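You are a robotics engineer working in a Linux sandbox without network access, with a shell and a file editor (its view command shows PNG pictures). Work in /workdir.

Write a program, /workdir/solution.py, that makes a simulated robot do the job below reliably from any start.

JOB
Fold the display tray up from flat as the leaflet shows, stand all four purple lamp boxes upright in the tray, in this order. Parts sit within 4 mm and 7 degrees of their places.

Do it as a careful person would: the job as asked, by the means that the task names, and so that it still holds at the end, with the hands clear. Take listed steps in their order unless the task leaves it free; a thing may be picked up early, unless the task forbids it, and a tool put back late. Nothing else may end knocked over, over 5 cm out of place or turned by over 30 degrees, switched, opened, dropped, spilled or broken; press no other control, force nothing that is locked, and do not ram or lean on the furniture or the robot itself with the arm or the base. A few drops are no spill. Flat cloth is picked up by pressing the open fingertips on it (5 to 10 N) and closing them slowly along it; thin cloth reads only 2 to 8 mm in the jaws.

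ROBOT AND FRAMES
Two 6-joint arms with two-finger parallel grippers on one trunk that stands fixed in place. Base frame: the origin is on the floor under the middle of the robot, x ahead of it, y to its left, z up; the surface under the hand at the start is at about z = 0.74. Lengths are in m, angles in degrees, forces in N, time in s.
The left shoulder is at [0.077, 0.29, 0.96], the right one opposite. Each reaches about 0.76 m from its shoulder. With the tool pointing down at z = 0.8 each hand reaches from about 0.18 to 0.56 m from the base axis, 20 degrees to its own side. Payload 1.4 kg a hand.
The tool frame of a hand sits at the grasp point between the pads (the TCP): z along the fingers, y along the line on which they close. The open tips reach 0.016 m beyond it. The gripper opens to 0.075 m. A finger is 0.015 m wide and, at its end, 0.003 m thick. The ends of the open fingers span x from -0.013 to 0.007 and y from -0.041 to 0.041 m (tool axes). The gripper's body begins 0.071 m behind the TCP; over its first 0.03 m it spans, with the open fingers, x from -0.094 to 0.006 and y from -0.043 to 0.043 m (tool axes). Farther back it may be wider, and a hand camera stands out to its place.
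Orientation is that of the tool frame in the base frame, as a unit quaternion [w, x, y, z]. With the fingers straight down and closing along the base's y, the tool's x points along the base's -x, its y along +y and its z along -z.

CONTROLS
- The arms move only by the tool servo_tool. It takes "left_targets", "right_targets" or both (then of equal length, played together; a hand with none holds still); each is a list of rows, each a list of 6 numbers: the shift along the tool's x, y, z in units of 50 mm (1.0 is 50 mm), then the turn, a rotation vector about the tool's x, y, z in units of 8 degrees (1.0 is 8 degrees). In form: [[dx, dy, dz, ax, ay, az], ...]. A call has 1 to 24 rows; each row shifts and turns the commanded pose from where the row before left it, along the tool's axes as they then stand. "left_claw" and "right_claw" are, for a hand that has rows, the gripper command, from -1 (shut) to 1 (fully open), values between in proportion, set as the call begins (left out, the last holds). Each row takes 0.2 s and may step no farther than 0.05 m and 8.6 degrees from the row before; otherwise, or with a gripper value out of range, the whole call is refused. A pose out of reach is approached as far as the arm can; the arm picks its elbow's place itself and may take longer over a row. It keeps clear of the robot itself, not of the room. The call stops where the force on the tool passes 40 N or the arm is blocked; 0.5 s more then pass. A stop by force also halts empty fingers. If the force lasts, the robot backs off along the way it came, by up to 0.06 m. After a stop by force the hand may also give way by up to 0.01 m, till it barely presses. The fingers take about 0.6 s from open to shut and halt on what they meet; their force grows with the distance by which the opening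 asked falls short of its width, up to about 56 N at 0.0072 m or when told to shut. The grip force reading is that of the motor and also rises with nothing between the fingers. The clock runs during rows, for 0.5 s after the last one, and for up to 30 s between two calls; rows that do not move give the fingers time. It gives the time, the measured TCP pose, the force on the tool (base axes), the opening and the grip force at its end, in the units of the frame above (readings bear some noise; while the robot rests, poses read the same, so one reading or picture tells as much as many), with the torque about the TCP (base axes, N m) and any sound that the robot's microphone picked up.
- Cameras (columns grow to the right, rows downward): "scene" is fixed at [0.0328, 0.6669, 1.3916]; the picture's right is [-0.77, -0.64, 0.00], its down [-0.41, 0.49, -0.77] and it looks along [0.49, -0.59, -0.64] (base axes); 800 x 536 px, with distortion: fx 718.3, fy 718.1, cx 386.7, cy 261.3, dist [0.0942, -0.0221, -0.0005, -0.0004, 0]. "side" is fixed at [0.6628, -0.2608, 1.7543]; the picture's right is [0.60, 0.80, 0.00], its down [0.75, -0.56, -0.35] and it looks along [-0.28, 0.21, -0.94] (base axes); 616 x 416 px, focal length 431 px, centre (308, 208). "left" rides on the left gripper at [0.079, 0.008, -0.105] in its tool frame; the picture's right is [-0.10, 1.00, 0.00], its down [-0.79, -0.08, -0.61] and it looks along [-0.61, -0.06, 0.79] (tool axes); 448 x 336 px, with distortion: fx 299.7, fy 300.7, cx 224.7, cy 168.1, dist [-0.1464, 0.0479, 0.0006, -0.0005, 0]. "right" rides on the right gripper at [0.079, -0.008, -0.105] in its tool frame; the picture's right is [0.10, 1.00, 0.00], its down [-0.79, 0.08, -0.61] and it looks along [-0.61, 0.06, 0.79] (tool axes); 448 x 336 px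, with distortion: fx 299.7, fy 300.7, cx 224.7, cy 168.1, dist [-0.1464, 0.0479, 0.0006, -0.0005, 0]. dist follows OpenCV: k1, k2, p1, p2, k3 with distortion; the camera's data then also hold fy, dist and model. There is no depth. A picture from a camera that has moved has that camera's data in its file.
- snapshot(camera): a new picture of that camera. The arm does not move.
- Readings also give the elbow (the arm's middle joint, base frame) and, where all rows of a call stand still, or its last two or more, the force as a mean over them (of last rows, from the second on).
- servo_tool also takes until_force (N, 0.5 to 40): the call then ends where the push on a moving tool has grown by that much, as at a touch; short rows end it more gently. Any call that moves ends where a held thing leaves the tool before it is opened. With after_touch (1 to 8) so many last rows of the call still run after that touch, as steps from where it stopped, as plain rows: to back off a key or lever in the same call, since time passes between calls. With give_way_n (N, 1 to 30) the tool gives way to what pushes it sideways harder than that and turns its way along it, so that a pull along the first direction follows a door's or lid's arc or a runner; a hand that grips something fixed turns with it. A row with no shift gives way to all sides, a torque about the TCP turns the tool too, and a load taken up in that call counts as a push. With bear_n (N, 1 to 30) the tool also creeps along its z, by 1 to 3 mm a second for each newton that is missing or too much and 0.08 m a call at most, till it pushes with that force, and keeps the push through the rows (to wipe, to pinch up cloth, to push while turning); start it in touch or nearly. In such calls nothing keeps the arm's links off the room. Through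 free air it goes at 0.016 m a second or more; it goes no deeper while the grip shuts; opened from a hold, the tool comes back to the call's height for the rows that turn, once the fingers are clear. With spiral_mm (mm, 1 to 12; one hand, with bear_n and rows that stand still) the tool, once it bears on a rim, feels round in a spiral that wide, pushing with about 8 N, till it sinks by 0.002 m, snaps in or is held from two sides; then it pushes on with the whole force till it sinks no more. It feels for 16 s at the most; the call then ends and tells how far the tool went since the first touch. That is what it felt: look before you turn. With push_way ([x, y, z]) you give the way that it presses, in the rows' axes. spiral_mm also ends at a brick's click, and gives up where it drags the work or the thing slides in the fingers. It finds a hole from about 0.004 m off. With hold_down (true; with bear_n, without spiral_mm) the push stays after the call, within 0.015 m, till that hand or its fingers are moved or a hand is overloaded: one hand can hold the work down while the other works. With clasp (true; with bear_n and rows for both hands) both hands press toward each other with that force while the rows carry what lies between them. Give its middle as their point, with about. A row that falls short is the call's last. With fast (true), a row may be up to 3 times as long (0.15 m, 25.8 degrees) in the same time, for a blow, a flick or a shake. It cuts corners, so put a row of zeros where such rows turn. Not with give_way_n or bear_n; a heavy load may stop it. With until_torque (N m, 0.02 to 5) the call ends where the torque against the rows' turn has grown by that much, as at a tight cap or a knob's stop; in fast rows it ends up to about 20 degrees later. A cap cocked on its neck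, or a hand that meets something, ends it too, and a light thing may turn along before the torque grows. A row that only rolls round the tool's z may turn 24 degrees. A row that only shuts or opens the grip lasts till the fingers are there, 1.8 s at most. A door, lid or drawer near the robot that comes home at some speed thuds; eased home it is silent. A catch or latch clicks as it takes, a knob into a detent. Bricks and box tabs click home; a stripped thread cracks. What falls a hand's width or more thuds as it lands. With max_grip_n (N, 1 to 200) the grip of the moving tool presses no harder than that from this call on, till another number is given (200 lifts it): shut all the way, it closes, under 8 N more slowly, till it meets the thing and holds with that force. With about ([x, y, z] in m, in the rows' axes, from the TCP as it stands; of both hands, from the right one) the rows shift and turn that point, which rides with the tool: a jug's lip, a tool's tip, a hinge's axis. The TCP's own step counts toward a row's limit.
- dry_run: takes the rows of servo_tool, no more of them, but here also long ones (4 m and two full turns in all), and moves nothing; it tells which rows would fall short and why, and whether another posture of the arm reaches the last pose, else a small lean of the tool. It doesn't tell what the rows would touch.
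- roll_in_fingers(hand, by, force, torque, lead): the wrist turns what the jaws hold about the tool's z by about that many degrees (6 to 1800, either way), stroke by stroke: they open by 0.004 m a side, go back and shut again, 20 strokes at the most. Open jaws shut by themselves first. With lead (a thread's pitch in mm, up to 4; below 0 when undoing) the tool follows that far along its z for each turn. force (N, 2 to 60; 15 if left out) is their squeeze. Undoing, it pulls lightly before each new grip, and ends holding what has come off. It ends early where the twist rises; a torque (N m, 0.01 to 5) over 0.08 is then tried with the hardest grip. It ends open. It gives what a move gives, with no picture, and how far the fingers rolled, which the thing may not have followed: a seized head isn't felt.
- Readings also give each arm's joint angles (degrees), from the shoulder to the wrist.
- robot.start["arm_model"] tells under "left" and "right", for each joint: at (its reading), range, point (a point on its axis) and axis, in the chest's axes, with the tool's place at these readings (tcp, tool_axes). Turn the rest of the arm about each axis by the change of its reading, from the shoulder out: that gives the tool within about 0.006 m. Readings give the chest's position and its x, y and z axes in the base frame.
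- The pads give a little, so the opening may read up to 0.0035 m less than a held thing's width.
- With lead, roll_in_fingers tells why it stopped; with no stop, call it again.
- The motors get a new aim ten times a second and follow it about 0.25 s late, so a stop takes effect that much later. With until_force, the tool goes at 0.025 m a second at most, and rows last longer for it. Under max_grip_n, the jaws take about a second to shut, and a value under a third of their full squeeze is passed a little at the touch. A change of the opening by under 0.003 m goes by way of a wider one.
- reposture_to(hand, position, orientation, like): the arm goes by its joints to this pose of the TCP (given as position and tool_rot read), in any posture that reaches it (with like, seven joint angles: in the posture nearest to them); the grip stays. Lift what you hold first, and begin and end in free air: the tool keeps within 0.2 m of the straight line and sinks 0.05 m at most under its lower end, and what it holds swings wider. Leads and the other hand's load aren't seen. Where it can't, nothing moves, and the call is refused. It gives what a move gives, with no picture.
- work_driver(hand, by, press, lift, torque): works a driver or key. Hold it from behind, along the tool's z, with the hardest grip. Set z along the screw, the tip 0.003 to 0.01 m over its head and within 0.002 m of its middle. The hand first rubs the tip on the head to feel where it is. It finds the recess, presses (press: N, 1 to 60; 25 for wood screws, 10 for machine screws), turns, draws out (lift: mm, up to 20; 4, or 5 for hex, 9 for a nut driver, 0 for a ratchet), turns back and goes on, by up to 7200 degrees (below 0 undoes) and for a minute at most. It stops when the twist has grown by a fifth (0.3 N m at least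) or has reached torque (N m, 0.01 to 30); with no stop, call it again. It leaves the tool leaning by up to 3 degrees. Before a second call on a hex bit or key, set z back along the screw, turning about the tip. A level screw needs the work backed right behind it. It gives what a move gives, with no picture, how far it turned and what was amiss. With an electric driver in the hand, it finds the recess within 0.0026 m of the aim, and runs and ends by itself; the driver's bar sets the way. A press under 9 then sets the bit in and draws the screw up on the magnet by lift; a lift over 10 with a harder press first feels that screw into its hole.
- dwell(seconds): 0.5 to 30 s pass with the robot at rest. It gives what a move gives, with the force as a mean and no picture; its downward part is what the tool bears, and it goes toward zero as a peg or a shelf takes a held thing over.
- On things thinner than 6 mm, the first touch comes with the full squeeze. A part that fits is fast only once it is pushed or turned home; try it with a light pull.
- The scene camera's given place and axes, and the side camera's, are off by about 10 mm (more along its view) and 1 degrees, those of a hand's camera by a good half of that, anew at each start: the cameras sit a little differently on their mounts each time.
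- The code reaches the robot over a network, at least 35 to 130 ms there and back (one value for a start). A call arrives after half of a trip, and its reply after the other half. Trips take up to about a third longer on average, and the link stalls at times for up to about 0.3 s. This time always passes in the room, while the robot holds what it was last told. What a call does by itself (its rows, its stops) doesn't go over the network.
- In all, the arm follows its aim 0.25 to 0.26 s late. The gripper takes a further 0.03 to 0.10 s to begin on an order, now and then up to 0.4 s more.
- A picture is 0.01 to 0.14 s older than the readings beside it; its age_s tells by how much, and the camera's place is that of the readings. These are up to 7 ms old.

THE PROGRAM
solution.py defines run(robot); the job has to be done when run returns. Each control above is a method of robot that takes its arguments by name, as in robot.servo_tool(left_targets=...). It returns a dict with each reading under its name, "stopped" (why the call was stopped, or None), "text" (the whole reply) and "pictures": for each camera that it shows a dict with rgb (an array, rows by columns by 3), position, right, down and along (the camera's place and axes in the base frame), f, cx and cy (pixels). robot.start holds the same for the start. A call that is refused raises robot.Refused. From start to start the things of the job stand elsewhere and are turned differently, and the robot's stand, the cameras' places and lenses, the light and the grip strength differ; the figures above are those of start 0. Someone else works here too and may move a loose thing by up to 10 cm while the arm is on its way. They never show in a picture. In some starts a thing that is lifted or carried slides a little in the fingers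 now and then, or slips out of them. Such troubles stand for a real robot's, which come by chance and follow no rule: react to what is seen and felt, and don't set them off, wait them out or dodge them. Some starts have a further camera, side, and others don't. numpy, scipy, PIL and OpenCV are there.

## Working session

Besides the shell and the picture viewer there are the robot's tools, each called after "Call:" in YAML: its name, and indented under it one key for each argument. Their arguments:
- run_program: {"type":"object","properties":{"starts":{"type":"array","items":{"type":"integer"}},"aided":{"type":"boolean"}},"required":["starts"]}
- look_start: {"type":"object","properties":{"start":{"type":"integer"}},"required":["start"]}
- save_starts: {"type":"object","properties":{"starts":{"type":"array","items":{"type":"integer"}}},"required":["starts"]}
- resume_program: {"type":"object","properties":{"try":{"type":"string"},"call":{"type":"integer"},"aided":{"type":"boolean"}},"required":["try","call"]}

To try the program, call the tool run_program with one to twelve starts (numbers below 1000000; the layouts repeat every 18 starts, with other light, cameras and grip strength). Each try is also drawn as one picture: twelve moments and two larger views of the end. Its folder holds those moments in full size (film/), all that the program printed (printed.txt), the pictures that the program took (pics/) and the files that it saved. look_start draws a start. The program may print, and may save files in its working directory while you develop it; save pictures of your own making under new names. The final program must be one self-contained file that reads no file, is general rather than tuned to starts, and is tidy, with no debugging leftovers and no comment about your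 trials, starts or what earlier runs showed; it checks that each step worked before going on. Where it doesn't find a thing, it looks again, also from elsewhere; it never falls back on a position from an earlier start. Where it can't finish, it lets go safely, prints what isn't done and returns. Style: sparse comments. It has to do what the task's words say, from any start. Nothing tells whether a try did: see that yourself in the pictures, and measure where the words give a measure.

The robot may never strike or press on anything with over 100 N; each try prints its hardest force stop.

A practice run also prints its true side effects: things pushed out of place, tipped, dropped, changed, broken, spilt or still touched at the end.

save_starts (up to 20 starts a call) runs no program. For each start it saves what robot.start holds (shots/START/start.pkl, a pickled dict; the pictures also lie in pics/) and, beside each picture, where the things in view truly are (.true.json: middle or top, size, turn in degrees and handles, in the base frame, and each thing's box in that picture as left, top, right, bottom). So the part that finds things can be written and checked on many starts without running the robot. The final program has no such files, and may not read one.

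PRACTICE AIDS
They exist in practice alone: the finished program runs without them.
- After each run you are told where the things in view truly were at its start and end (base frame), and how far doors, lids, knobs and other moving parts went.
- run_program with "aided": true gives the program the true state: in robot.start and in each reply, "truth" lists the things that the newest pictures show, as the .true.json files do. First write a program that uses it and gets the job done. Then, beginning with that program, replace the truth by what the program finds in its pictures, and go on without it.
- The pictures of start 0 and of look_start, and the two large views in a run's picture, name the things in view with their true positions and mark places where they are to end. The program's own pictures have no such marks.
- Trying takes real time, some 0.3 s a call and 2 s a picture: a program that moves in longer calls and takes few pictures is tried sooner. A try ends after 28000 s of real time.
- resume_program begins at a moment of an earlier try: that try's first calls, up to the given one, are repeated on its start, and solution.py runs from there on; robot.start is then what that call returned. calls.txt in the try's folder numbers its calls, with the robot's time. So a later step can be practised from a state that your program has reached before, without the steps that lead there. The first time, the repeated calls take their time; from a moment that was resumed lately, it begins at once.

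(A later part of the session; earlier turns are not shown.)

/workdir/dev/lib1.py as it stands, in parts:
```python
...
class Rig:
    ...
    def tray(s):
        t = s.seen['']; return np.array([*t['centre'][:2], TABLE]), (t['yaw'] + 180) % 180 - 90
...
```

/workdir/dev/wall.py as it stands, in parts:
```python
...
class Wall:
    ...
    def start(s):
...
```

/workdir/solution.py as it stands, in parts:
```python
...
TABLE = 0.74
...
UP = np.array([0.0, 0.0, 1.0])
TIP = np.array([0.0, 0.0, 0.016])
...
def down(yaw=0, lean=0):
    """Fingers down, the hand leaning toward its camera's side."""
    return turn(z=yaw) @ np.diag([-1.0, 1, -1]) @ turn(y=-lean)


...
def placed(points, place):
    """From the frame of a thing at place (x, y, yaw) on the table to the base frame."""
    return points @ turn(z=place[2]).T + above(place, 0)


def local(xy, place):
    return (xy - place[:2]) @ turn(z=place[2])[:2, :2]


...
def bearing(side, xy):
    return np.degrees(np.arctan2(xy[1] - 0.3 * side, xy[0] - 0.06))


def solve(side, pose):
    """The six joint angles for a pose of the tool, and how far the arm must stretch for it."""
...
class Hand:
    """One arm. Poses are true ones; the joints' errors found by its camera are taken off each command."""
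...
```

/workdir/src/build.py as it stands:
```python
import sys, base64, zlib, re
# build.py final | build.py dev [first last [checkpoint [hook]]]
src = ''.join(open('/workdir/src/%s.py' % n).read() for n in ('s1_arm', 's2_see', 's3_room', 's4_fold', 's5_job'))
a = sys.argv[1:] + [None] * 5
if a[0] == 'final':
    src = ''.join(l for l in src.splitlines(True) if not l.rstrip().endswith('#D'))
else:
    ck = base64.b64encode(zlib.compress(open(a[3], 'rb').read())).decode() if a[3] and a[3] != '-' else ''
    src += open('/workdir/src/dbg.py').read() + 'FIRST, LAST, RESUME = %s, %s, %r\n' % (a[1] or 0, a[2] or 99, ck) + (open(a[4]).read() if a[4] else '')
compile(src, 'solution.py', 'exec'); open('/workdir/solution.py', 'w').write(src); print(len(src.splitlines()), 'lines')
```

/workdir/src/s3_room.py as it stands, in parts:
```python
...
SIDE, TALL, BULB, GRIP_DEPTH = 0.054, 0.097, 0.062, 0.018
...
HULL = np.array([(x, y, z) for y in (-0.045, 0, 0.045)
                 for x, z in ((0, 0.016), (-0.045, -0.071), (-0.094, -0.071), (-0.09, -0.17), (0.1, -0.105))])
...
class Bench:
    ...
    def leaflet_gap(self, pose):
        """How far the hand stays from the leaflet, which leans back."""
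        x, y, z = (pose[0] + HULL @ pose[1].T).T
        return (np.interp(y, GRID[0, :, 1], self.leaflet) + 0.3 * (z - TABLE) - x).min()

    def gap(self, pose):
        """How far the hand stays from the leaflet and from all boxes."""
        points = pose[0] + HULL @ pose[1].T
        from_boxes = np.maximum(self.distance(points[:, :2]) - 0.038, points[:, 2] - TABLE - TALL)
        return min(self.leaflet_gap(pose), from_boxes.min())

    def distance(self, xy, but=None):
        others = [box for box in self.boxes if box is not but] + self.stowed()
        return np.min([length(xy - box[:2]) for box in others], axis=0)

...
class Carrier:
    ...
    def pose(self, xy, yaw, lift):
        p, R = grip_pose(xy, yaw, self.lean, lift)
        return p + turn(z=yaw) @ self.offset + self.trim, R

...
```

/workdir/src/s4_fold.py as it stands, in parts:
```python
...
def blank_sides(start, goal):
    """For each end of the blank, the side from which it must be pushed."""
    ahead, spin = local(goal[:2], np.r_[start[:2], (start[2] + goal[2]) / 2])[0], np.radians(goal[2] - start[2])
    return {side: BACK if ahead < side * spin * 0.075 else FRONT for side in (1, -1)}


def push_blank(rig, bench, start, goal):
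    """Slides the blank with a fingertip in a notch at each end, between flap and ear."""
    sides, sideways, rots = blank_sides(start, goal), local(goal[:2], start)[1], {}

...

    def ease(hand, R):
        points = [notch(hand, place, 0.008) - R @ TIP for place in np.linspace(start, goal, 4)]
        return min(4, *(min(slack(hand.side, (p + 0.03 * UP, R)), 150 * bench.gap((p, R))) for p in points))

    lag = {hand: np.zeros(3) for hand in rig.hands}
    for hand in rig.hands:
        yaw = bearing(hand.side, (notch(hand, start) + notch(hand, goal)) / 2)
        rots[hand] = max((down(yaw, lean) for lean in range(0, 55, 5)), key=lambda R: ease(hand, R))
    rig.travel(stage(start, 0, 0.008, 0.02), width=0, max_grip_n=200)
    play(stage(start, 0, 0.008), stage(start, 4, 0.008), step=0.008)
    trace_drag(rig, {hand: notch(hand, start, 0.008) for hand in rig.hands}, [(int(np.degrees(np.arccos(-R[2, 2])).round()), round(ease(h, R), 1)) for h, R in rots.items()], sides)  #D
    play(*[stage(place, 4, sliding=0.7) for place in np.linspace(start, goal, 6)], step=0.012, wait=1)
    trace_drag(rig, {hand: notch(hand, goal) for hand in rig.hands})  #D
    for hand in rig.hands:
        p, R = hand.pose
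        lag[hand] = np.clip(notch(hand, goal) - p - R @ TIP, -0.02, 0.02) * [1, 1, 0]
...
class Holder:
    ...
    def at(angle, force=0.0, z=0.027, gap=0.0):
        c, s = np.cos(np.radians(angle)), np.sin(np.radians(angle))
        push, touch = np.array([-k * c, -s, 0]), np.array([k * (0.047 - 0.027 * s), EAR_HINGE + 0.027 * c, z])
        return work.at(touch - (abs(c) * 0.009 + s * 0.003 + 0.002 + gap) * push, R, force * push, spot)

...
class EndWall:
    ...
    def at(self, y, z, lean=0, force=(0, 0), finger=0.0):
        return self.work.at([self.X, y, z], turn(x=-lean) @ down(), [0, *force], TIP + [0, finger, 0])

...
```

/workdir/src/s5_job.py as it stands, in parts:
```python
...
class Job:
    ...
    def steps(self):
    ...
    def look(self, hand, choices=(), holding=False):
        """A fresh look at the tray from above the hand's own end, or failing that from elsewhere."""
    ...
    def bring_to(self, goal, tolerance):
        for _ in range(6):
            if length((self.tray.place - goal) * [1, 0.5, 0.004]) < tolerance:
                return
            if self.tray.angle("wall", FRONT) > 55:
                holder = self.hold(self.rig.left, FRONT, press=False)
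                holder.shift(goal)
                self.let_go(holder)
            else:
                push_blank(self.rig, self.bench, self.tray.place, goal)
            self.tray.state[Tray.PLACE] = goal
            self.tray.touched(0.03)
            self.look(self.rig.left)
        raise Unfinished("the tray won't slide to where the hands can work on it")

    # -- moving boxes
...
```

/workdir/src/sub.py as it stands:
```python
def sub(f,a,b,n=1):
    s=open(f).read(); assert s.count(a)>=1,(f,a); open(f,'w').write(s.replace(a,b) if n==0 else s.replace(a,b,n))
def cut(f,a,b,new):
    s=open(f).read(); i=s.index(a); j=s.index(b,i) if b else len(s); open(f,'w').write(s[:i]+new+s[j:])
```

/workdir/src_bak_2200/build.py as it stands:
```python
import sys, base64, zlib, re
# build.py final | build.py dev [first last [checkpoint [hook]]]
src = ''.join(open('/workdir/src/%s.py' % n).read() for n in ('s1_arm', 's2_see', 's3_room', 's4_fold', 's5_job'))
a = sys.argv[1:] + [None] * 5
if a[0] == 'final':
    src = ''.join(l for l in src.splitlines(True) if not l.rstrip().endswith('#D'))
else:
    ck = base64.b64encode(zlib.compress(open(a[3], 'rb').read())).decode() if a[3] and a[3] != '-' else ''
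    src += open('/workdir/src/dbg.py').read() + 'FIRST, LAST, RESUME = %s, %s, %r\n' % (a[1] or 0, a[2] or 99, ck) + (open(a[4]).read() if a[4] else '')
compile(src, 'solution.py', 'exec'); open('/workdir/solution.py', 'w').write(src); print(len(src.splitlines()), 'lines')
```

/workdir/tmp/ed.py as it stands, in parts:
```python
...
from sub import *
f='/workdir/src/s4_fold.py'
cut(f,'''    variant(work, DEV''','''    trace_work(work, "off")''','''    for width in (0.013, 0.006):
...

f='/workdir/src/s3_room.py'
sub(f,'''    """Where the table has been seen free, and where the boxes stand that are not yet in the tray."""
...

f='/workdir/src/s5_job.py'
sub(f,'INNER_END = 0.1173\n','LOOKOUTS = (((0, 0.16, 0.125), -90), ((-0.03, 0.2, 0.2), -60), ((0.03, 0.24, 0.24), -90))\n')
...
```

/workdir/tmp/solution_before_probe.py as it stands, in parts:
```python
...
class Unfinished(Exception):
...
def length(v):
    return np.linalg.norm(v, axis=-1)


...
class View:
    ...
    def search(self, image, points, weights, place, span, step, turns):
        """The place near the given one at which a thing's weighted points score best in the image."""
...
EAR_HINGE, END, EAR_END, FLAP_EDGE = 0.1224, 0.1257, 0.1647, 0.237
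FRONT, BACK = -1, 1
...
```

```bash
cd /workdir; sed -n 1,60p src/s2_see.py; cat src/t9.py | head -40; grep -h "drag \[" runs/06[12]_start*/log.txt | grep "{" | cut -c1-200 | head -60
```

```text
# ---------------------------------------------------------------- pictures

FINGER_END = np.array([0.007, 0.0, 0.016])


class View:
    """An undistorted picture of a hand camera, with what its colours stand for."""

    def __init__(self, picture, hand):
        rgb, pad = np.asarray(picture["rgb"]), 20
        h, w = rgb.shape[:2]
        self.focal = np.array([picture["f"], picture.get("fy", picture["f"])], np.float32)
        self.centre = np.array([picture["cx"] + pad, picture["cy"] + pad], np.float32)
        before, after = (np.vstack([np.c_[np.diag(self.focal), self.centre - d], UP]) for d in (pad, 0))
        u, v = cv2.initUndistortRectifyMap(before, np.array(picture.get("dist", [0] * 5), float), None, after,
                                           (w + 2 * pad, h + 2 * pad), cv2.CV_32FC1)
        valid = (u > 0.5) & (u < w - 1.5) & (v > 0.5) & (v < h - 1.5)
        rgb = cv2.remap(rgb, u, v, cv2.INTER_LINEAR, borderMode=cv2.BORDER_REPLICATE).astype(np.float32)
        r, g, b = cv2.split(cv2.GaussianBlur(rgb, (0, 0), 0.7))
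        self.valid, self.red, self.light, self.tint = valid.astype(np.float32), r, g, g - r
        self.green = (g - r) / (g + r + 12)
        self.table = self.valid * (self.green > 0.18) * (g > 70)
        self.purple = self.valid * (b > 1.15 * (g + 8)) * (r > 0.85 * g)
        self.card = self.valid * (self.green < 0.12) * (g > 75) * (1 - self.purple) - self.table
        self.yellow = self.valid * (b < 0.55 * r) * (r > 0.6 * g) * (r > 40)
        p, R = hand.reading
        self.hand, self.q = hand, solve(hand.side, (p, R))[0]
        axes = Rotation.from_matrix(np.array([picture["right"], picture["down"], picture["along"]]).T).as_matrix()
        self.given_mount = R.T @ (picture["position"] - p), R.T @ axes
        self.settle()

    def camera(self, errors):
        p, R = forward(self.hand.side, self.q + errors[:6])
        place, axes = self.hand.mount or self.given_mount
        tilt = turn(*errors[6:])
        return p + R @ (FINGER_END + tilt @ (place - FINGER_END)), R @ tilt @ axes

    def settle(self):
        self.p, self.R = self.camera(self.hand.errors)

    def pixel(self, seen):
        return seen[..., :2] / np.maximum(seen[..., 2:], 0.02) * self.focal + self.centre

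    def project(self, points, camera=None):
        p, R = camera or (self.p, self.R)
        return self.pixel((points - p) @ R)

    def at(self, image, points):
        return sample(image, self.project(points))

    def meet(self, pixel, height):
        """Where the pixel's ray is this high above the table."""
        ray = self.R @ [*(pixel - self.centre) / self.focal, 1]
        return self.p + ray * (TABLE + height - self.p[2]) / ray[2]

    def search(self, image, points, weights, place, span, step, turns):
        """The place near the given one at which a thing's weighted points score best in the image."""
        nx, ny = np.round(np.broadcast_to(span, 2) / step).astype(int)
        shifts = step * np.array(list(product(range(-nx, nx + 1), range(-ny, ny + 1), [0])), float)
        moved, best = (shifts @ self.R).astype(np.float32), (-np.inf, place)
import numpy as np, itertools, types, sys
exec(open('/workdir/src/final_a.py').read())
pts=[(x,y,z) for x in np.linspace(-.094,.006,6) for y in (-.043,0,.043) for z in (-.071,-.101)]
pts+=[(x,y,z) for x,z in ((-.013,.016),(.007,.016),(-.03,-.03),(.007,-.03)) for y in (-.045,.045)]
pts+=[(.079+a,b,-.105+c) for a in (-.02,.02) for b in (-.025,.025) for c in (-.02,.01)]
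P=np.array(pts)
class FR:
    clicks=0; last={'left_gripper_force':9,'right_gripper_force':9}
    def dwell(s,t): pass
    def play(s,ways,**a):
        for h,w in ways.items(): h.go(*w)
rec={}
class FH(Hand):
    def __init__(s,side,w): s.side,s.name,s.rig,s.w,s.P=side,'left' if side>0 else 'right',FR(),w,(np.array([.3,.3*side,1.]),down())
    pose=property(lambda s:s.P); width=property(lambda s:s.w)
    def at(s,point,R,force=(0,0,0),spot=TIP): return point-R@spot,R
    def go(s,*way,**a):
        for g in way: s.P=g; rec.setdefault(tag,[]).append(g[0]+P@g[1].T)
    def travel(s,g,*a,**k): s.go(g)
pl=np.array([0.,0,0])
for k in (FRONT,BACK):
    for ang,w in ((0,.06),(20,.002),(20,.01),(70,.002)):
        tag='wall%d'%k; LongWall(FH(1,w),k).raise_from(pl,ang)
    tag='hold%d'%k; h=Holder(Work(FH(1,.002),pl),k); h.take(True); h.tip_up(); h.release()
    tag='ear%d'%k; sweep_ear(Work(FH(1,0),pl),k)
h=Holder(Work(FH(-1,.002),pl),BACK); h.tip_up=lambda:0; h.pressing=lambda:[]
tag='end'; e=EndWall(Work(FH(1,.009),pl)); e.roll(h,False); e.roll(h,True); e.roll_again(); e.lock(); seat_top(e.work)
for t,v in rec.items():
    v=np.vstack(v); v=v[v[:,2]<TABLE+.102]
    print(t,'x',v[:,0].min().round(3),v[:,0].max().round(3),'y',v[:,1].min().round(3),v[:,1].max().round(3),'y at xmax',v[v[:,0].argmax(),1].round(3),'z',(v[v[:,0].argmax(),2]-TABLE).round(3))
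80/133 drag [array([ 5., -3., -1.]), array([-0., -1.,  2.])] [array([ -1.932, -14.917, -14.677]), array([  2.174, -14.895,  16.512])] {1: 1, -1: 1} |  T[0.527, 0.013, -1, 0]
52/88 drag [array([ 1., -1.,  1.]), array([ 0., -0.,  1.])] [array([  0.   ,   0.   , -18.239]), array([ 1.628, -9.911, 18.606])] {1: 1, -1: 1} |  T[0.45, -0.003, 17, 0]
104/148 drag [array([-1., -3.,  2.]), array([ 1., -1.,  0.])] [array([  0.   ,   0.   , -51.819]), array([ 0.  ,  0.  , 11.15])] {1: -1, -1: -1} |  T[0.367, -0.108, 41, 0]
542/555 drag [array([0., 1., 3.]), array([ 6., -0., -0.])] [array([ -5.274, -19.532, -29.91 ]), array([0.   , 0.   , 9.177])] {1: 1, -1: -1} |  T[0.389, -0.17, -13, 0]
66/109 drag [array([ 1., -2.,  1.]), array([-0., -3.,  2.])] [array([ -1.34 ,  -9.94 , -15.312]), array([  2.104, -14.901,  15.979])] {1: 1, -1: 1} |  T[0.512, -0.013, 0, 0]
88/137 drag [array([-2.,  0.,  3.]), array([ 3., -1.,  1.])] [array([ -7.344, -44.591, -17.729]), array([ 0.   ,  0.   , 22.295])] {1: 1, -1: -1} |  T[0.517, 0.008, -36, 0]
115/131 drag [array([-1., -1.,  1.]), array([ 3., -1.,  1.])] [array([  0.   ,   0.   , -47.483]), array([0.   , 0.   , 8.805])] {1: -1, -1: -1} |  T[0.382, -0.144, 21, 0]
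123/149 drag [array([ 0., -1., -2.]), array([ 2., -2.,  4.])] [array([  0. ,   0. , -20.1]), array([  3.379, -19.809,  19.166])] {1: 1, -1: 1} |  T[0.399, -0.013, 17, 0]
106/161 drag [array([ 1., -0.,  1.]), array([ 0., -2.,  2.])] [array([  0.   ,   0.   , -21.467]), array([  2.073, -14.904,  15.748])] {1: 1, -1: 1} |  T[0.446, -0.045, 11, 0]
79/127 drag [array([0., 0., 0.]), array([ 1., -1.,  1.])] [array([ -1.283,  -9.945, -14.669]), array([ 0.   ,  0.   , 22.105])] {1: 1, -1: 1} |  T[0.45, 0.052, -19, 0]
87/146 drag [array([ 2., -1.,  1.]), array([2., 1., 0.])] [array([  0.   ,   0.   , -35.808]), array([ 0.   ,  0.   , 21.269])] {1: -1, -1: -1} |  T[0.362, -0.003, 11, 0]
68/106 drag [array([-0.,  0.,  3.]), array([-0.,  1.,  1.])] [array([ -7.527, -29.362, -28.092]), array([0.   , 0.   , 7.264])] {1: 1, -1: 1} |  T[0.434, -0.17, -20, 0]
65/101 drag [array([ 0., -1.,  1.]), array([ 0., -1.,  0.])] [array([  0.   ,   0.   , -18.405]), array([ 0.724, -4.965, 16.581])] {1: 1, -1: 1} |  T[0.457, -0.028, 3, 0]
87/142 drag [array([ 2., -1.,  1.]), array([-0., -1.,  1.])] [array([  0.   ,   0.   , -18.178]), array([ 0.82 , -4.955, 18.791])] {1: 1, -1: 1} | fw=9 T[0.422, -0.008, 16, 0]
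67/106 drag [array([ 1., -1.,  1.]), array([ 1., -3.,  1.])] [array([  0.   ,   0.   , -17.888]), array([ 0.802, -4.957, 18.363])] {1: 1, -1: 1} |  T[0.448, 0.009, 8, 0]
72/105 drag [array([ 1., -1.,  1.]), array([1., 1., 0.])] [array([  0.   ,   0.   , -44.642]), array([ 0.   ,  0.   , 12.317])] {1: -1, -1: -1} |  T[0.363, -0.128, 6, 0]
80/122 drag [array([ 0., -1., -1.]), array([1., 1., 3.])] [array([  0.   ,   0.   , -20.526]), array([  5.067, -29.711,  18.911])] {1: 1, -1: 1} |  T[0.396, -0.015, 8, 0]
67/108 drag [array([ 1., -0.,  0.]), array([ 0., -0.,  1.])] [array([  0.   ,   0.   , -20.109]), array([ 0.   ,  0.   , 25.677])] {1: 1, -1: -1} |  T[0.356, 0.003, -10, 0]
52/86 drag [array([1., 0., 1.]), array([1., 1., 1.])] [array([  0.  ,   0.  , -28.33]), array([ 0.   ,  0.   , 22.382])] {1: -1, -1: -1} |  T[0.376, -0.001, -3, 0]
60/103 drag [array([ 1., -1.,  1.]), array([ 0., -0.,  4.])] [array([  0.   ,   0.   , -18.308]), array([ 1.582, -9.916, 18.087])] {1: 1, -1: 1} |  T[0.419, 0.007, 16, 0]
86/139 drag [array([-1., -0.,  1.]), array([ 2., -2.,  2.])] [array([ -0.734,  -4.964, -16.81 ]), array([  2.666, -19.881,  15.119])] {1: 1, -1: 1} |  T[0.508, -0.009, 14, 0]
116/155 drag [array([-1., -1.,  1.]), array([2., 1., 0.])] [array([ -1.122,  -4.916, -25.69 ]), array([ 0.   ,  0.   , 16.622])] {1: 1, -1: -1} |  T[0.39, -0.09, -11, 0]
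68/107 drag [array([ 2., -1.,  4.]), array([ 1., -0.,  2.])] [array([  0.  ,   0.  , -43.36]), array([ 0.224, -4.997,  5.141])] {1: -1, -1: -1} |  T[0.488, -0.172, 38, 0]
93/132 drag [array([-1., -0.,  3.]), array([ 3., -1.,  0.])] [array([ -5.286, -19.53 , -29.979]), array([0.   , 0.   , 9.135])] {1: 1, -1: -1} |  T[0.389, -0.17, -13, 0]
```

```bash
cd /workdir; cat > tmp/pushes.py <<'EOF'
import glob,re,numpy as np
def T(l): return np.array([float(v) for v in re.search(r'T\[([^\]]*)\]',l).group(1).split(',')[:3]])
def loc(xy,p):
    a=np.radians(p[2]); return (xy-p[:2])@np.array([[np.cos(a),-np.sin(a)],[np.sin(a),np.cos(a)]])
rows=[]
for f in sorted(glob.glob('runs/05[6-9]_start*/log.txt')+glob.glob('runs/06[125]_start*/log.txt')):
    L=open(f).read().split('\n'); n=int(re.search(r'start(\d+)',f).group(1))
    e=[l for l in L if ' edge ' in l]
    if not e: continue
    goal=np.array([float(v) for v in re.search(r'\[([^\]]*)\]',e[0]).group(1).split()])
    idx=[i for i,l in enumerate(L) if ' drag [' in l and '{' in l]
    for j,i in enumerate(idx):
        s=T(L[i]); nxt=[l for l in L[i:] if ' fit ' in l][0]
        sides=re.search(r'\{.*\}',L[i]).group(0)
        ahead,side=loc(goal[:2],np.r_[s[:2],(s[2]+goal[2])/2]); spin=np.radians(goal[2]-s[2])
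        need={k:ahead-k*spin*.075 for k in (1,-1)}; t=-1 if side>0 else 1
        old=dict(need); need[-t]-=np.sign(need[t])*.33*abs(side)
        rows.append((n%18,f[5:8],n,j,s,sides,{k:int(-np.sign(v)) for k,v in need.items()},[round(v*1000) for v in need.values()],goal[0],T(nxt)))
for r in sorted(rows,key=lambda r:r[:4]): print(*r)
EOF
python3 tmp/pushes.py
```

```text
0 056 18 0 [ 5.08e-01 -9.00e-03  1.40e+01] {1: 1, -1: 1} {1: 1, -1: 1} [-48, -40] 0.455 [4.6e-01 1.2e-02 2.1e+01]
0 062 54 0 [ 5.08e-01 -9.00e-03  1.40e+01] {1: 1, -1: 1} {1: 1, -1: 1} [-48, -40] 0.455 [4.59e-01 1.10e-02 2.10e+01]
1 056 19 0 [  0.39  -0.09 -11.  ] {1: 1, -1: -1} {1: 1, -1: -1} [-68, 43] 0.385 [ 0.39  0.   21.  ]
1 062 55 0 [  0.39  -0.09 -11.  ] {1: 1, -1: -1} {1: 1, -1: -1} [-68, 43] 0.385 [3.92e-01 2.00e-03 2.10e+01]
2 056 38 0 [ 0.488 -0.172 38.   ] {1: -1, -1: -1} {1: -1, -1: -1} [18, 27] 0.45 [4.64e-01 3.00e-03 2.10e+01]
2 062 56 0 [ 0.488 -0.172 38.   ] {1: -1, -1: -1} {1: -1, -1: -1} [18, 27] 0.45 [4.64e-01 1.00e-03 2.00e+01]
3 058 21 0 [ 0.527  0.013 -1.   ] {1: 1, -1: 1} {1: 1, -1: 1} [-110, -56] 0.445 [ 4.61e-01 -2.00e-03  2.00e+01]
3 061 39 0 [ 0.527  0.013 -1.   ] {1: 1, -1: 1} {1: 1, -1: 1} [-110, -56] 0.445 [ 4.59e-01 -5.00e-03  2.00e+01]
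4 058 22 0 [ 4.5e-01 -3.0e-03  1.7e+01] {1: 1, -1: 1} {1: 1, -1: 1} [-44, -43] 0.4 [ 4.15e-01 -6.00e-03  1.90e+01]
4 061 40 0 [ 4.5e-01 -3.0e-03  1.7e+01] {1: 1, -1: 1} {1: 1, -1: 1} [-48, -47] 0.395 [ 4.11e-01 -3.00e-03  1.90e+01]
5 058 23 0 [ 0.367 -0.108 41.   ] {1: -1, -1: -1} {1: -1, -1: -1} [70, 43] 0.385 [3.84e-01 4.00e-03 2.30e+01]
5 061 41 0 [ 0.367 -0.108 41.   ] {1: -1, -1: -1} {1: -1, -1: -1} [70, 43] 0.385 [3.83e-01 6.00e-03 2.20e+01]
6 061 42 0 [  0.389  -0.17  -13.   ] {1: 1, -1: -1} {1: 1, -1: -1} [-93, 50] 0.385 [3.77e-01 4.00e-03 2.00e+01]
6 062 78 0 [  0.389  -0.17  -13.   ] {1: 1, -1: -1} {1: 1, -1: -1} [-93, 50] 0.385 [3.78e-01 1.10e-02 2.20e+01]
7 058 25 0 [ 0.512 -0.013  0.   ] {1: 1, -1: 1} {1: 1, -1: 1} [-73, -28] 0.455 [ 4.64e-01 -1.00e-02  1.70e+01]
7 061 43 0 [ 0.512 -0.013  0.   ] {1: 1, -1: 1} {1: 1, -1: 1} [-73, -28] 0.455 [ 4.64e-01 -1.00e-02  1.70e+01]
7 065 43 0 [ 0.512 -0.013  0.   ] {1: 1, -1: 1} {1: 1, -1: 1} [-73, -28] 0.455 [ 4.63e-01 -1.00e-02  1.80e+01]
8 056 26 0 [ 5.17e-01  8.00e-03 -3.60e+01] {1: 1, -1: -1} {1: 1, -1: -1} [-129, 23] 0.46 [4.61e-01 9.00e-03 2.20e+01]
8 061 44 0 [ 5.17e-01  8.00e-03 -3.60e+01] {1: 1, -1: -1} {1: 1, -1: -1} [-129, 23] 0.46 [4.61e-01 1.00e-02 2.10e+01]
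8 065 44 0 [ 5.17e-01  8.00e-03 -3.60e+01] {1: 1, -1: -1} {1: 1, -1: -1} [-129, 23] 0.46 [4.63e-01 9.00e-03 2.20e+01]
9 058 27 0 [ 0.382 -0.144 21.   ] {1: -1, -1: -1} {1: -1, -1: -1} [10, 52] 0.385 [ 4.03e-01 -1.30e-02  1.60e+01]
9 058 27 1 [ 4.03e-01 -1.30e-02  1.60e+01] {1: 1, -1: 1} {1: 1, -1: 1} [-12, -8] 0.385 [ 3.93e-01 -8.00e-03  1.80e+01]
9 061 45 0 [ 0.382 -0.144 21.   ] {1: -1, -1: -1} {1: -1, -1: -1} [10, 52] 0.385 [ 3.99e-01 -1.30e-02  1.70e+01]
9 061 45 1 [ 3.99e-01 -1.30e-02  1.70e+01] {1: 1, -1: 1} {1: 1, -1: 1} [-8, -5] 0.385 [ 3.92e-01 -8.00e-03  1.80e+01]
10 058 28 0 [ 0.446 -0.045 11.   ] {1: 1, -1: 1} {1: 1, -1: 1} [-39, -35] 0.385 [3.9e-01 5.0e-03 2.0e+01]
10 061 46 0 [ 0.446 -0.045 11.   ] {1: 1, -1: 1} {1: 1, -1: 1} [-39, -35] 0.385 [ 0.396  0.    20.   ]
11 058 29 0 [  0.45    0.052 -19.   ] {1: 1, -1: 1} {1: 1, -1: -1} [-117, 3] 0.385 [ 3.61e-01 -4.00e-03  1.10e+01]
11 058 29 1 [ 3.61e-01 -4.00e-03  1.10e+01] {1: -1, -1: -1} {1: -1, -1: -1} [12, 35] 0.385 [ 3.81e-01 -1.00e-03  1.80e+01]
11 061 47 0 [  0.45    0.052 -19.   ] {1: 1, -1: 1} {1: 1, -1: -1} [-117, 3] 0.385 [ 3.62e-01 -3.00e-03  1.10e+01]
11 061 47 1 [ 3.62e-01 -3.00e-03  1.10e+01] {1: -1, -1: -1} {1: -1, -1: -1} [11, 34] 0.385 [ 3.81e-01 -1.00e-03  1.70e+01]
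12 058 30 0 [  0.434  -0.17  -20.   ] {1: 1, -1: 1} {1: 1, -1: -1} [-157, 3] 0.385 [3.74e-01 2.00e-03 2.10e+01]
12 061 48 0 [  0.434  -0.17  -20.   ] {1: 1, -1: 1} {1: 1, -1: -1} [-157, 3] 0.385 [3.69e-01 6.00e-03 2.20e+01]
13 058 31 0 [ 0.457 -0.028  3.   ] {1: 1, -1: 1} {1: 1, -1: 1} [-55, -23] 0.405 [ 4.1e-01 -1.1e-02  1.8e+01]
13 061 49 0 [ 0.457 -0.028  3.   ] {1: 1, -1: 1} {1: 1, -1: 1} [-51, -18] 0.41 [ 4.17e-01 -8.00e-03  1.80e+01]
13 061 49 1 [ 4.22e-01 -8.00e-03  1.60e+01] {1: 1, -1: 1} {1: 1, -1: 1} [-10, -4] 0.41 [ 4.17e-01 -1.00e-02  1.80e+01]
14 058 32 0 [0.448 0.009 8.   ] {1: 1, -1: 1} {1: 1, -1: 1} [-77, -48] 0.385 [3.91e-01 1.00e-03 2.00e+01]
14 061 50 0 [0.448 0.009 8.   ] {1: 1, -1: 1} {1: 1, -1: 1} [-77, -48] 0.385 [3.86e-01 1.00e-03 2.10e+01]
15 056 15 0 [ 0.363 -0.128  6.   ] {1: -1, -1: -1} {1: 1, -1: -1} [-34, 44] 0.36 [ 0.397 -0.015  7.   ]
15 056 15 1 [ 0.397 -0.015  7.   ] {1: 1, -1: 1} {1: 1, -1: 1} [-42, -15] 0.36 [ 3.63e-01 -3.00e-03  1.90e+01]
15 062 51 0 [ 0.363 -0.128  6.   ] {1: -1, -1: -1} {1: 1, -1: -1} [-34, 44] 0.36 [ 0.396 -0.015  8.   ]
15 062 51 1 [ 0.396 -0.015  8.   ] {1: 1, -1: 1} {1: 1, -1: 1} [-39, -16] 0.36 [3.57e-01 3.00e-03 2.00e+01]
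15 065 105 0 [ 0.363 -0.128  6.   ] {1: -1, -1: -1} {1: 1, -1: -1} [-34, 44] 0.36 [ 0.398 -0.012  7.   ]
15 065 105 1 [ 0.398 -0.012  7.   ] {1: 1, -1: 1} {1: 1, -1: 1} [-44, -17] 0.36 [3.4e-01 1.0e-03 2.2e+01]
15 065 105 2 [3.4e-01 1.0e-03 2.2e+01] {1: -1, -1: -1} {1: -1, -1: -1} [21, 13] 0.36 [3.41e-01 2.00e-03 2.30e+01]
15 065 105 3 [3.41e-01 2.00e-03 2.30e+01] {1: -1, -1: -1} {1: -1, -1: -1} [21, 10] 0.36 [3.43e-01 4.00e-03 2.20e+01]
15 065 105 4 [3.43e-01 4.00e-03 2.20e+01] {1: -1, -1: -1} {1: -1, -1: -1} [17, 9] 0.36 [3.44e-01 4.00e-03 2.10e+01]
15 065 105 5 [3.44e-01 4.00e-03 2.10e+01] {1: -1, -1: -1} {1: -1, -1: -1} [15, 9] 0.36 [ 3.55e-01 -1.00e-03  1.80e+01]
16 058 34 0 [ 3.56e-01  3.00e-03 -1.00e+01] {1: 1, -1: -1} {1: 1, -1: -1} [-11, 70] 0.385 [ 3.84e-01 -3.00e-03  1.80e+01]
16 062 52 0 [ 3.56e-01  3.00e-03 -1.00e+01] {1: 1, -1: -1} {1: 1, -1: -1} [-11, 70] 0.385 [ 3.82e-01 -5.00e-03  1.70e+01]
17 058 35 0 [ 3.76e-01 -1.00e-03 -3.00e+00] {1: -1, -1: -1} {1: -1, -1: -1} [9, 67] 0.415 [4.2e-01 7.0e-03 2.0e+01]
17 062 53 0 [ 3.76e-01 -1.00e-03 -3.00e+00] {1: -1, -1: -1} {1: -1, -1: -1} [9, 67] 0.415 [4.19e-01 7.00e-03 1.60e+01]
17 062 53 1 [4.19e-01 7.00e-03 1.60e+01] {1: 1, -1: 1} {1: 1, -1: -1} [-11, 1] 0.415 [ 4.1e-01 -1.0e-03  2.0e+01]
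```

```bash
cd /workdir/src; python3 - <<'EOF'
from sub import sub
sub('s4_fold.py','''    """For each end of the blank, the side from which it must be pushed."""
    ahead, spin = local(goal[:2], np.r_[start[:2], (start[2] + goal[2]) / 2])[0], np.radians(goal[2] - start[2])
    return {side: BACK if ahead < side * spin * 0.075 else FRONT for side in (1, -1)}
''','''    """For each end of the blank, the side from which it must be pushed."""
    ahead, sideways = local(goal[:2], np.r_[start[:2], (start[2] + goal[2]) / 2])
    need = {side: ahead - side * 0.075 * np.radians(goal[2] - start[2]) for side in (1, -1)}
    # The trailing finger pushes off the middle line and so turns the blank; the leading one makes up for that.
    leading = 1 if sideways > 0 else -1
    need[leading] -= np.sign(need[-leading]) * 0.33 * abs(sideways)
    return {side: BACK if need[side] < 0 else FRONT for side in need}
''')
sub('s4_fold.py','''for lean in range(0, 55, 5)), key''','''for lean in (*range(0, 55, 5), -10)), key''')
sub('s3_room.py','''        """How far the hand stays from the leaflet and from all boxes."""
        points = pose[0] + HULL @ pose[1].T
        from_boxes = np.maximum(self.distance(points[:, :2]) - 0.038, points[:, 2] - TABLE - TALL)
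        return min(self.leaflet_gap(pose), from_boxes.min())
''','''        """How far the hand stays from the leaflet, the boxes and the trunk's foot."""
        points = pose[0] + HULL @ pose[1].T
        from_boxes = np.maximum(self.distance(points[:, :2]) - 0.038, points[:, 2] - TABLE - TALL)
        from_trunk = np.maximum(points[:, 0] - 0.16, points[:, 2] - TABLE - 0.108)
        return min(self.leaflet_gap(pose), from_boxes.min(), from_trunk.min())
''')
EOF
cd ..; python3 src/build.py final; cat > tmp/c62.py <<'EOF'
exec(open('/workdir/solution.py').read())
h=Hand.__new__(Hand); h.side=1
goal=np.array([.36,0,20.])
pt=placed(np.array([.047+.0075,EAR_END+.006+.003,0]),goal)+[-.005,-.002,0]
R=down(bearing(1,(.38,.17)),35)
p,Q=h.at(pt,R,4*(0.7*np.array([-1,0,0])-UP))
print(pt,p+Q@TIP,(p+HULL@Q.T-[0,0,TABLE]).round(3)[[4,9,14]],solve(1,(p,Q)))
EOF
python3 tmp/c62.py
```

```text
1495 lines
[0.34680435 0.17986471 0.74      ] [0.30556517 0.19187368 0.71987777] [[0.156 0.207 0.045]
 [0.174 0.248 0.044]
 [0.191 0.29  0.043]] (array([-23.142702  ,  20.32036826, 154.29419013, -20.90200503,
        -0.69338399,  -0.91594677]), np.float64(0.17466893995099322))
```

```bash
cd /workdir/src; python3 - <<'EOF'
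from sub import sub
sub('s3_room.py','points[:, 0] - 0.16, points','points[:, 0] - 0.18, points')
sub('s5_job.py','''        for _ in range(6):
            if length((self.tray.place - goal) * [1, 0.5, 0.004]) < tolerance:
                return
            if self.tray.angle''','''        """Slides the tray till it is near the goal; each push that it takes makes a wider miss acceptable."""
        pushes = 0
        while length((self.tray.place - goal) * [1, 0.5, 0.004]) > tolerance + 0.003 * pushes:
            pushes += 1
            if pushes > 6:
                raise Unfinished("the tray won't slide to where the hands can work on it")
            if self.tray.angle''')
sub('s5_job.py','''            self.look(self.rig.left)
        raise Unfinished("the tray won't slide to where the hands can work on it")
''','''            self.look(self.rig.left)
''')
EOF
sed -n '/def bring_to/,/moving boxes/p' s5_job.py; cat > ../tmp/hook_push.py <<'EOF'
def HOOK(job, steps):
    return tuple(steps[:2]) + (("push", lambda: job.bring_to(job.front_place, 0.014)),)
EOF
python3 build.py dev 0 5 - ../tmp/hook_push.py
```

```text
    def bring_to(self, goal, tolerance):
        """Slides the tray till it is near the goal; each push that it takes makes a wider miss acceptable."""
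        pushes = 0
        while length((self.tray.place - goal) * [1, 0.5, 0.004]) > tolerance + 0.003 * pushes:
            pushes += 1
            if pushes > 6:
                raise Unfinished("the tray won't slide to where the hands can work on it")
            if self.tray.angle("wall", FRONT) > 55:
                holder = self.hold(self.rig.left, FRONT, press=False)
                holder.shift(goal)
                self.let_go(holder)
            else:
                push_blank(self.rig, self.bench, self.tray.place, goal)
            self.tray.state[Tray.PLACE] = goal
            self.tray.touched(0.03)
            self.look(self.rig.left)

    # -- moving boxes
1615 lines
```

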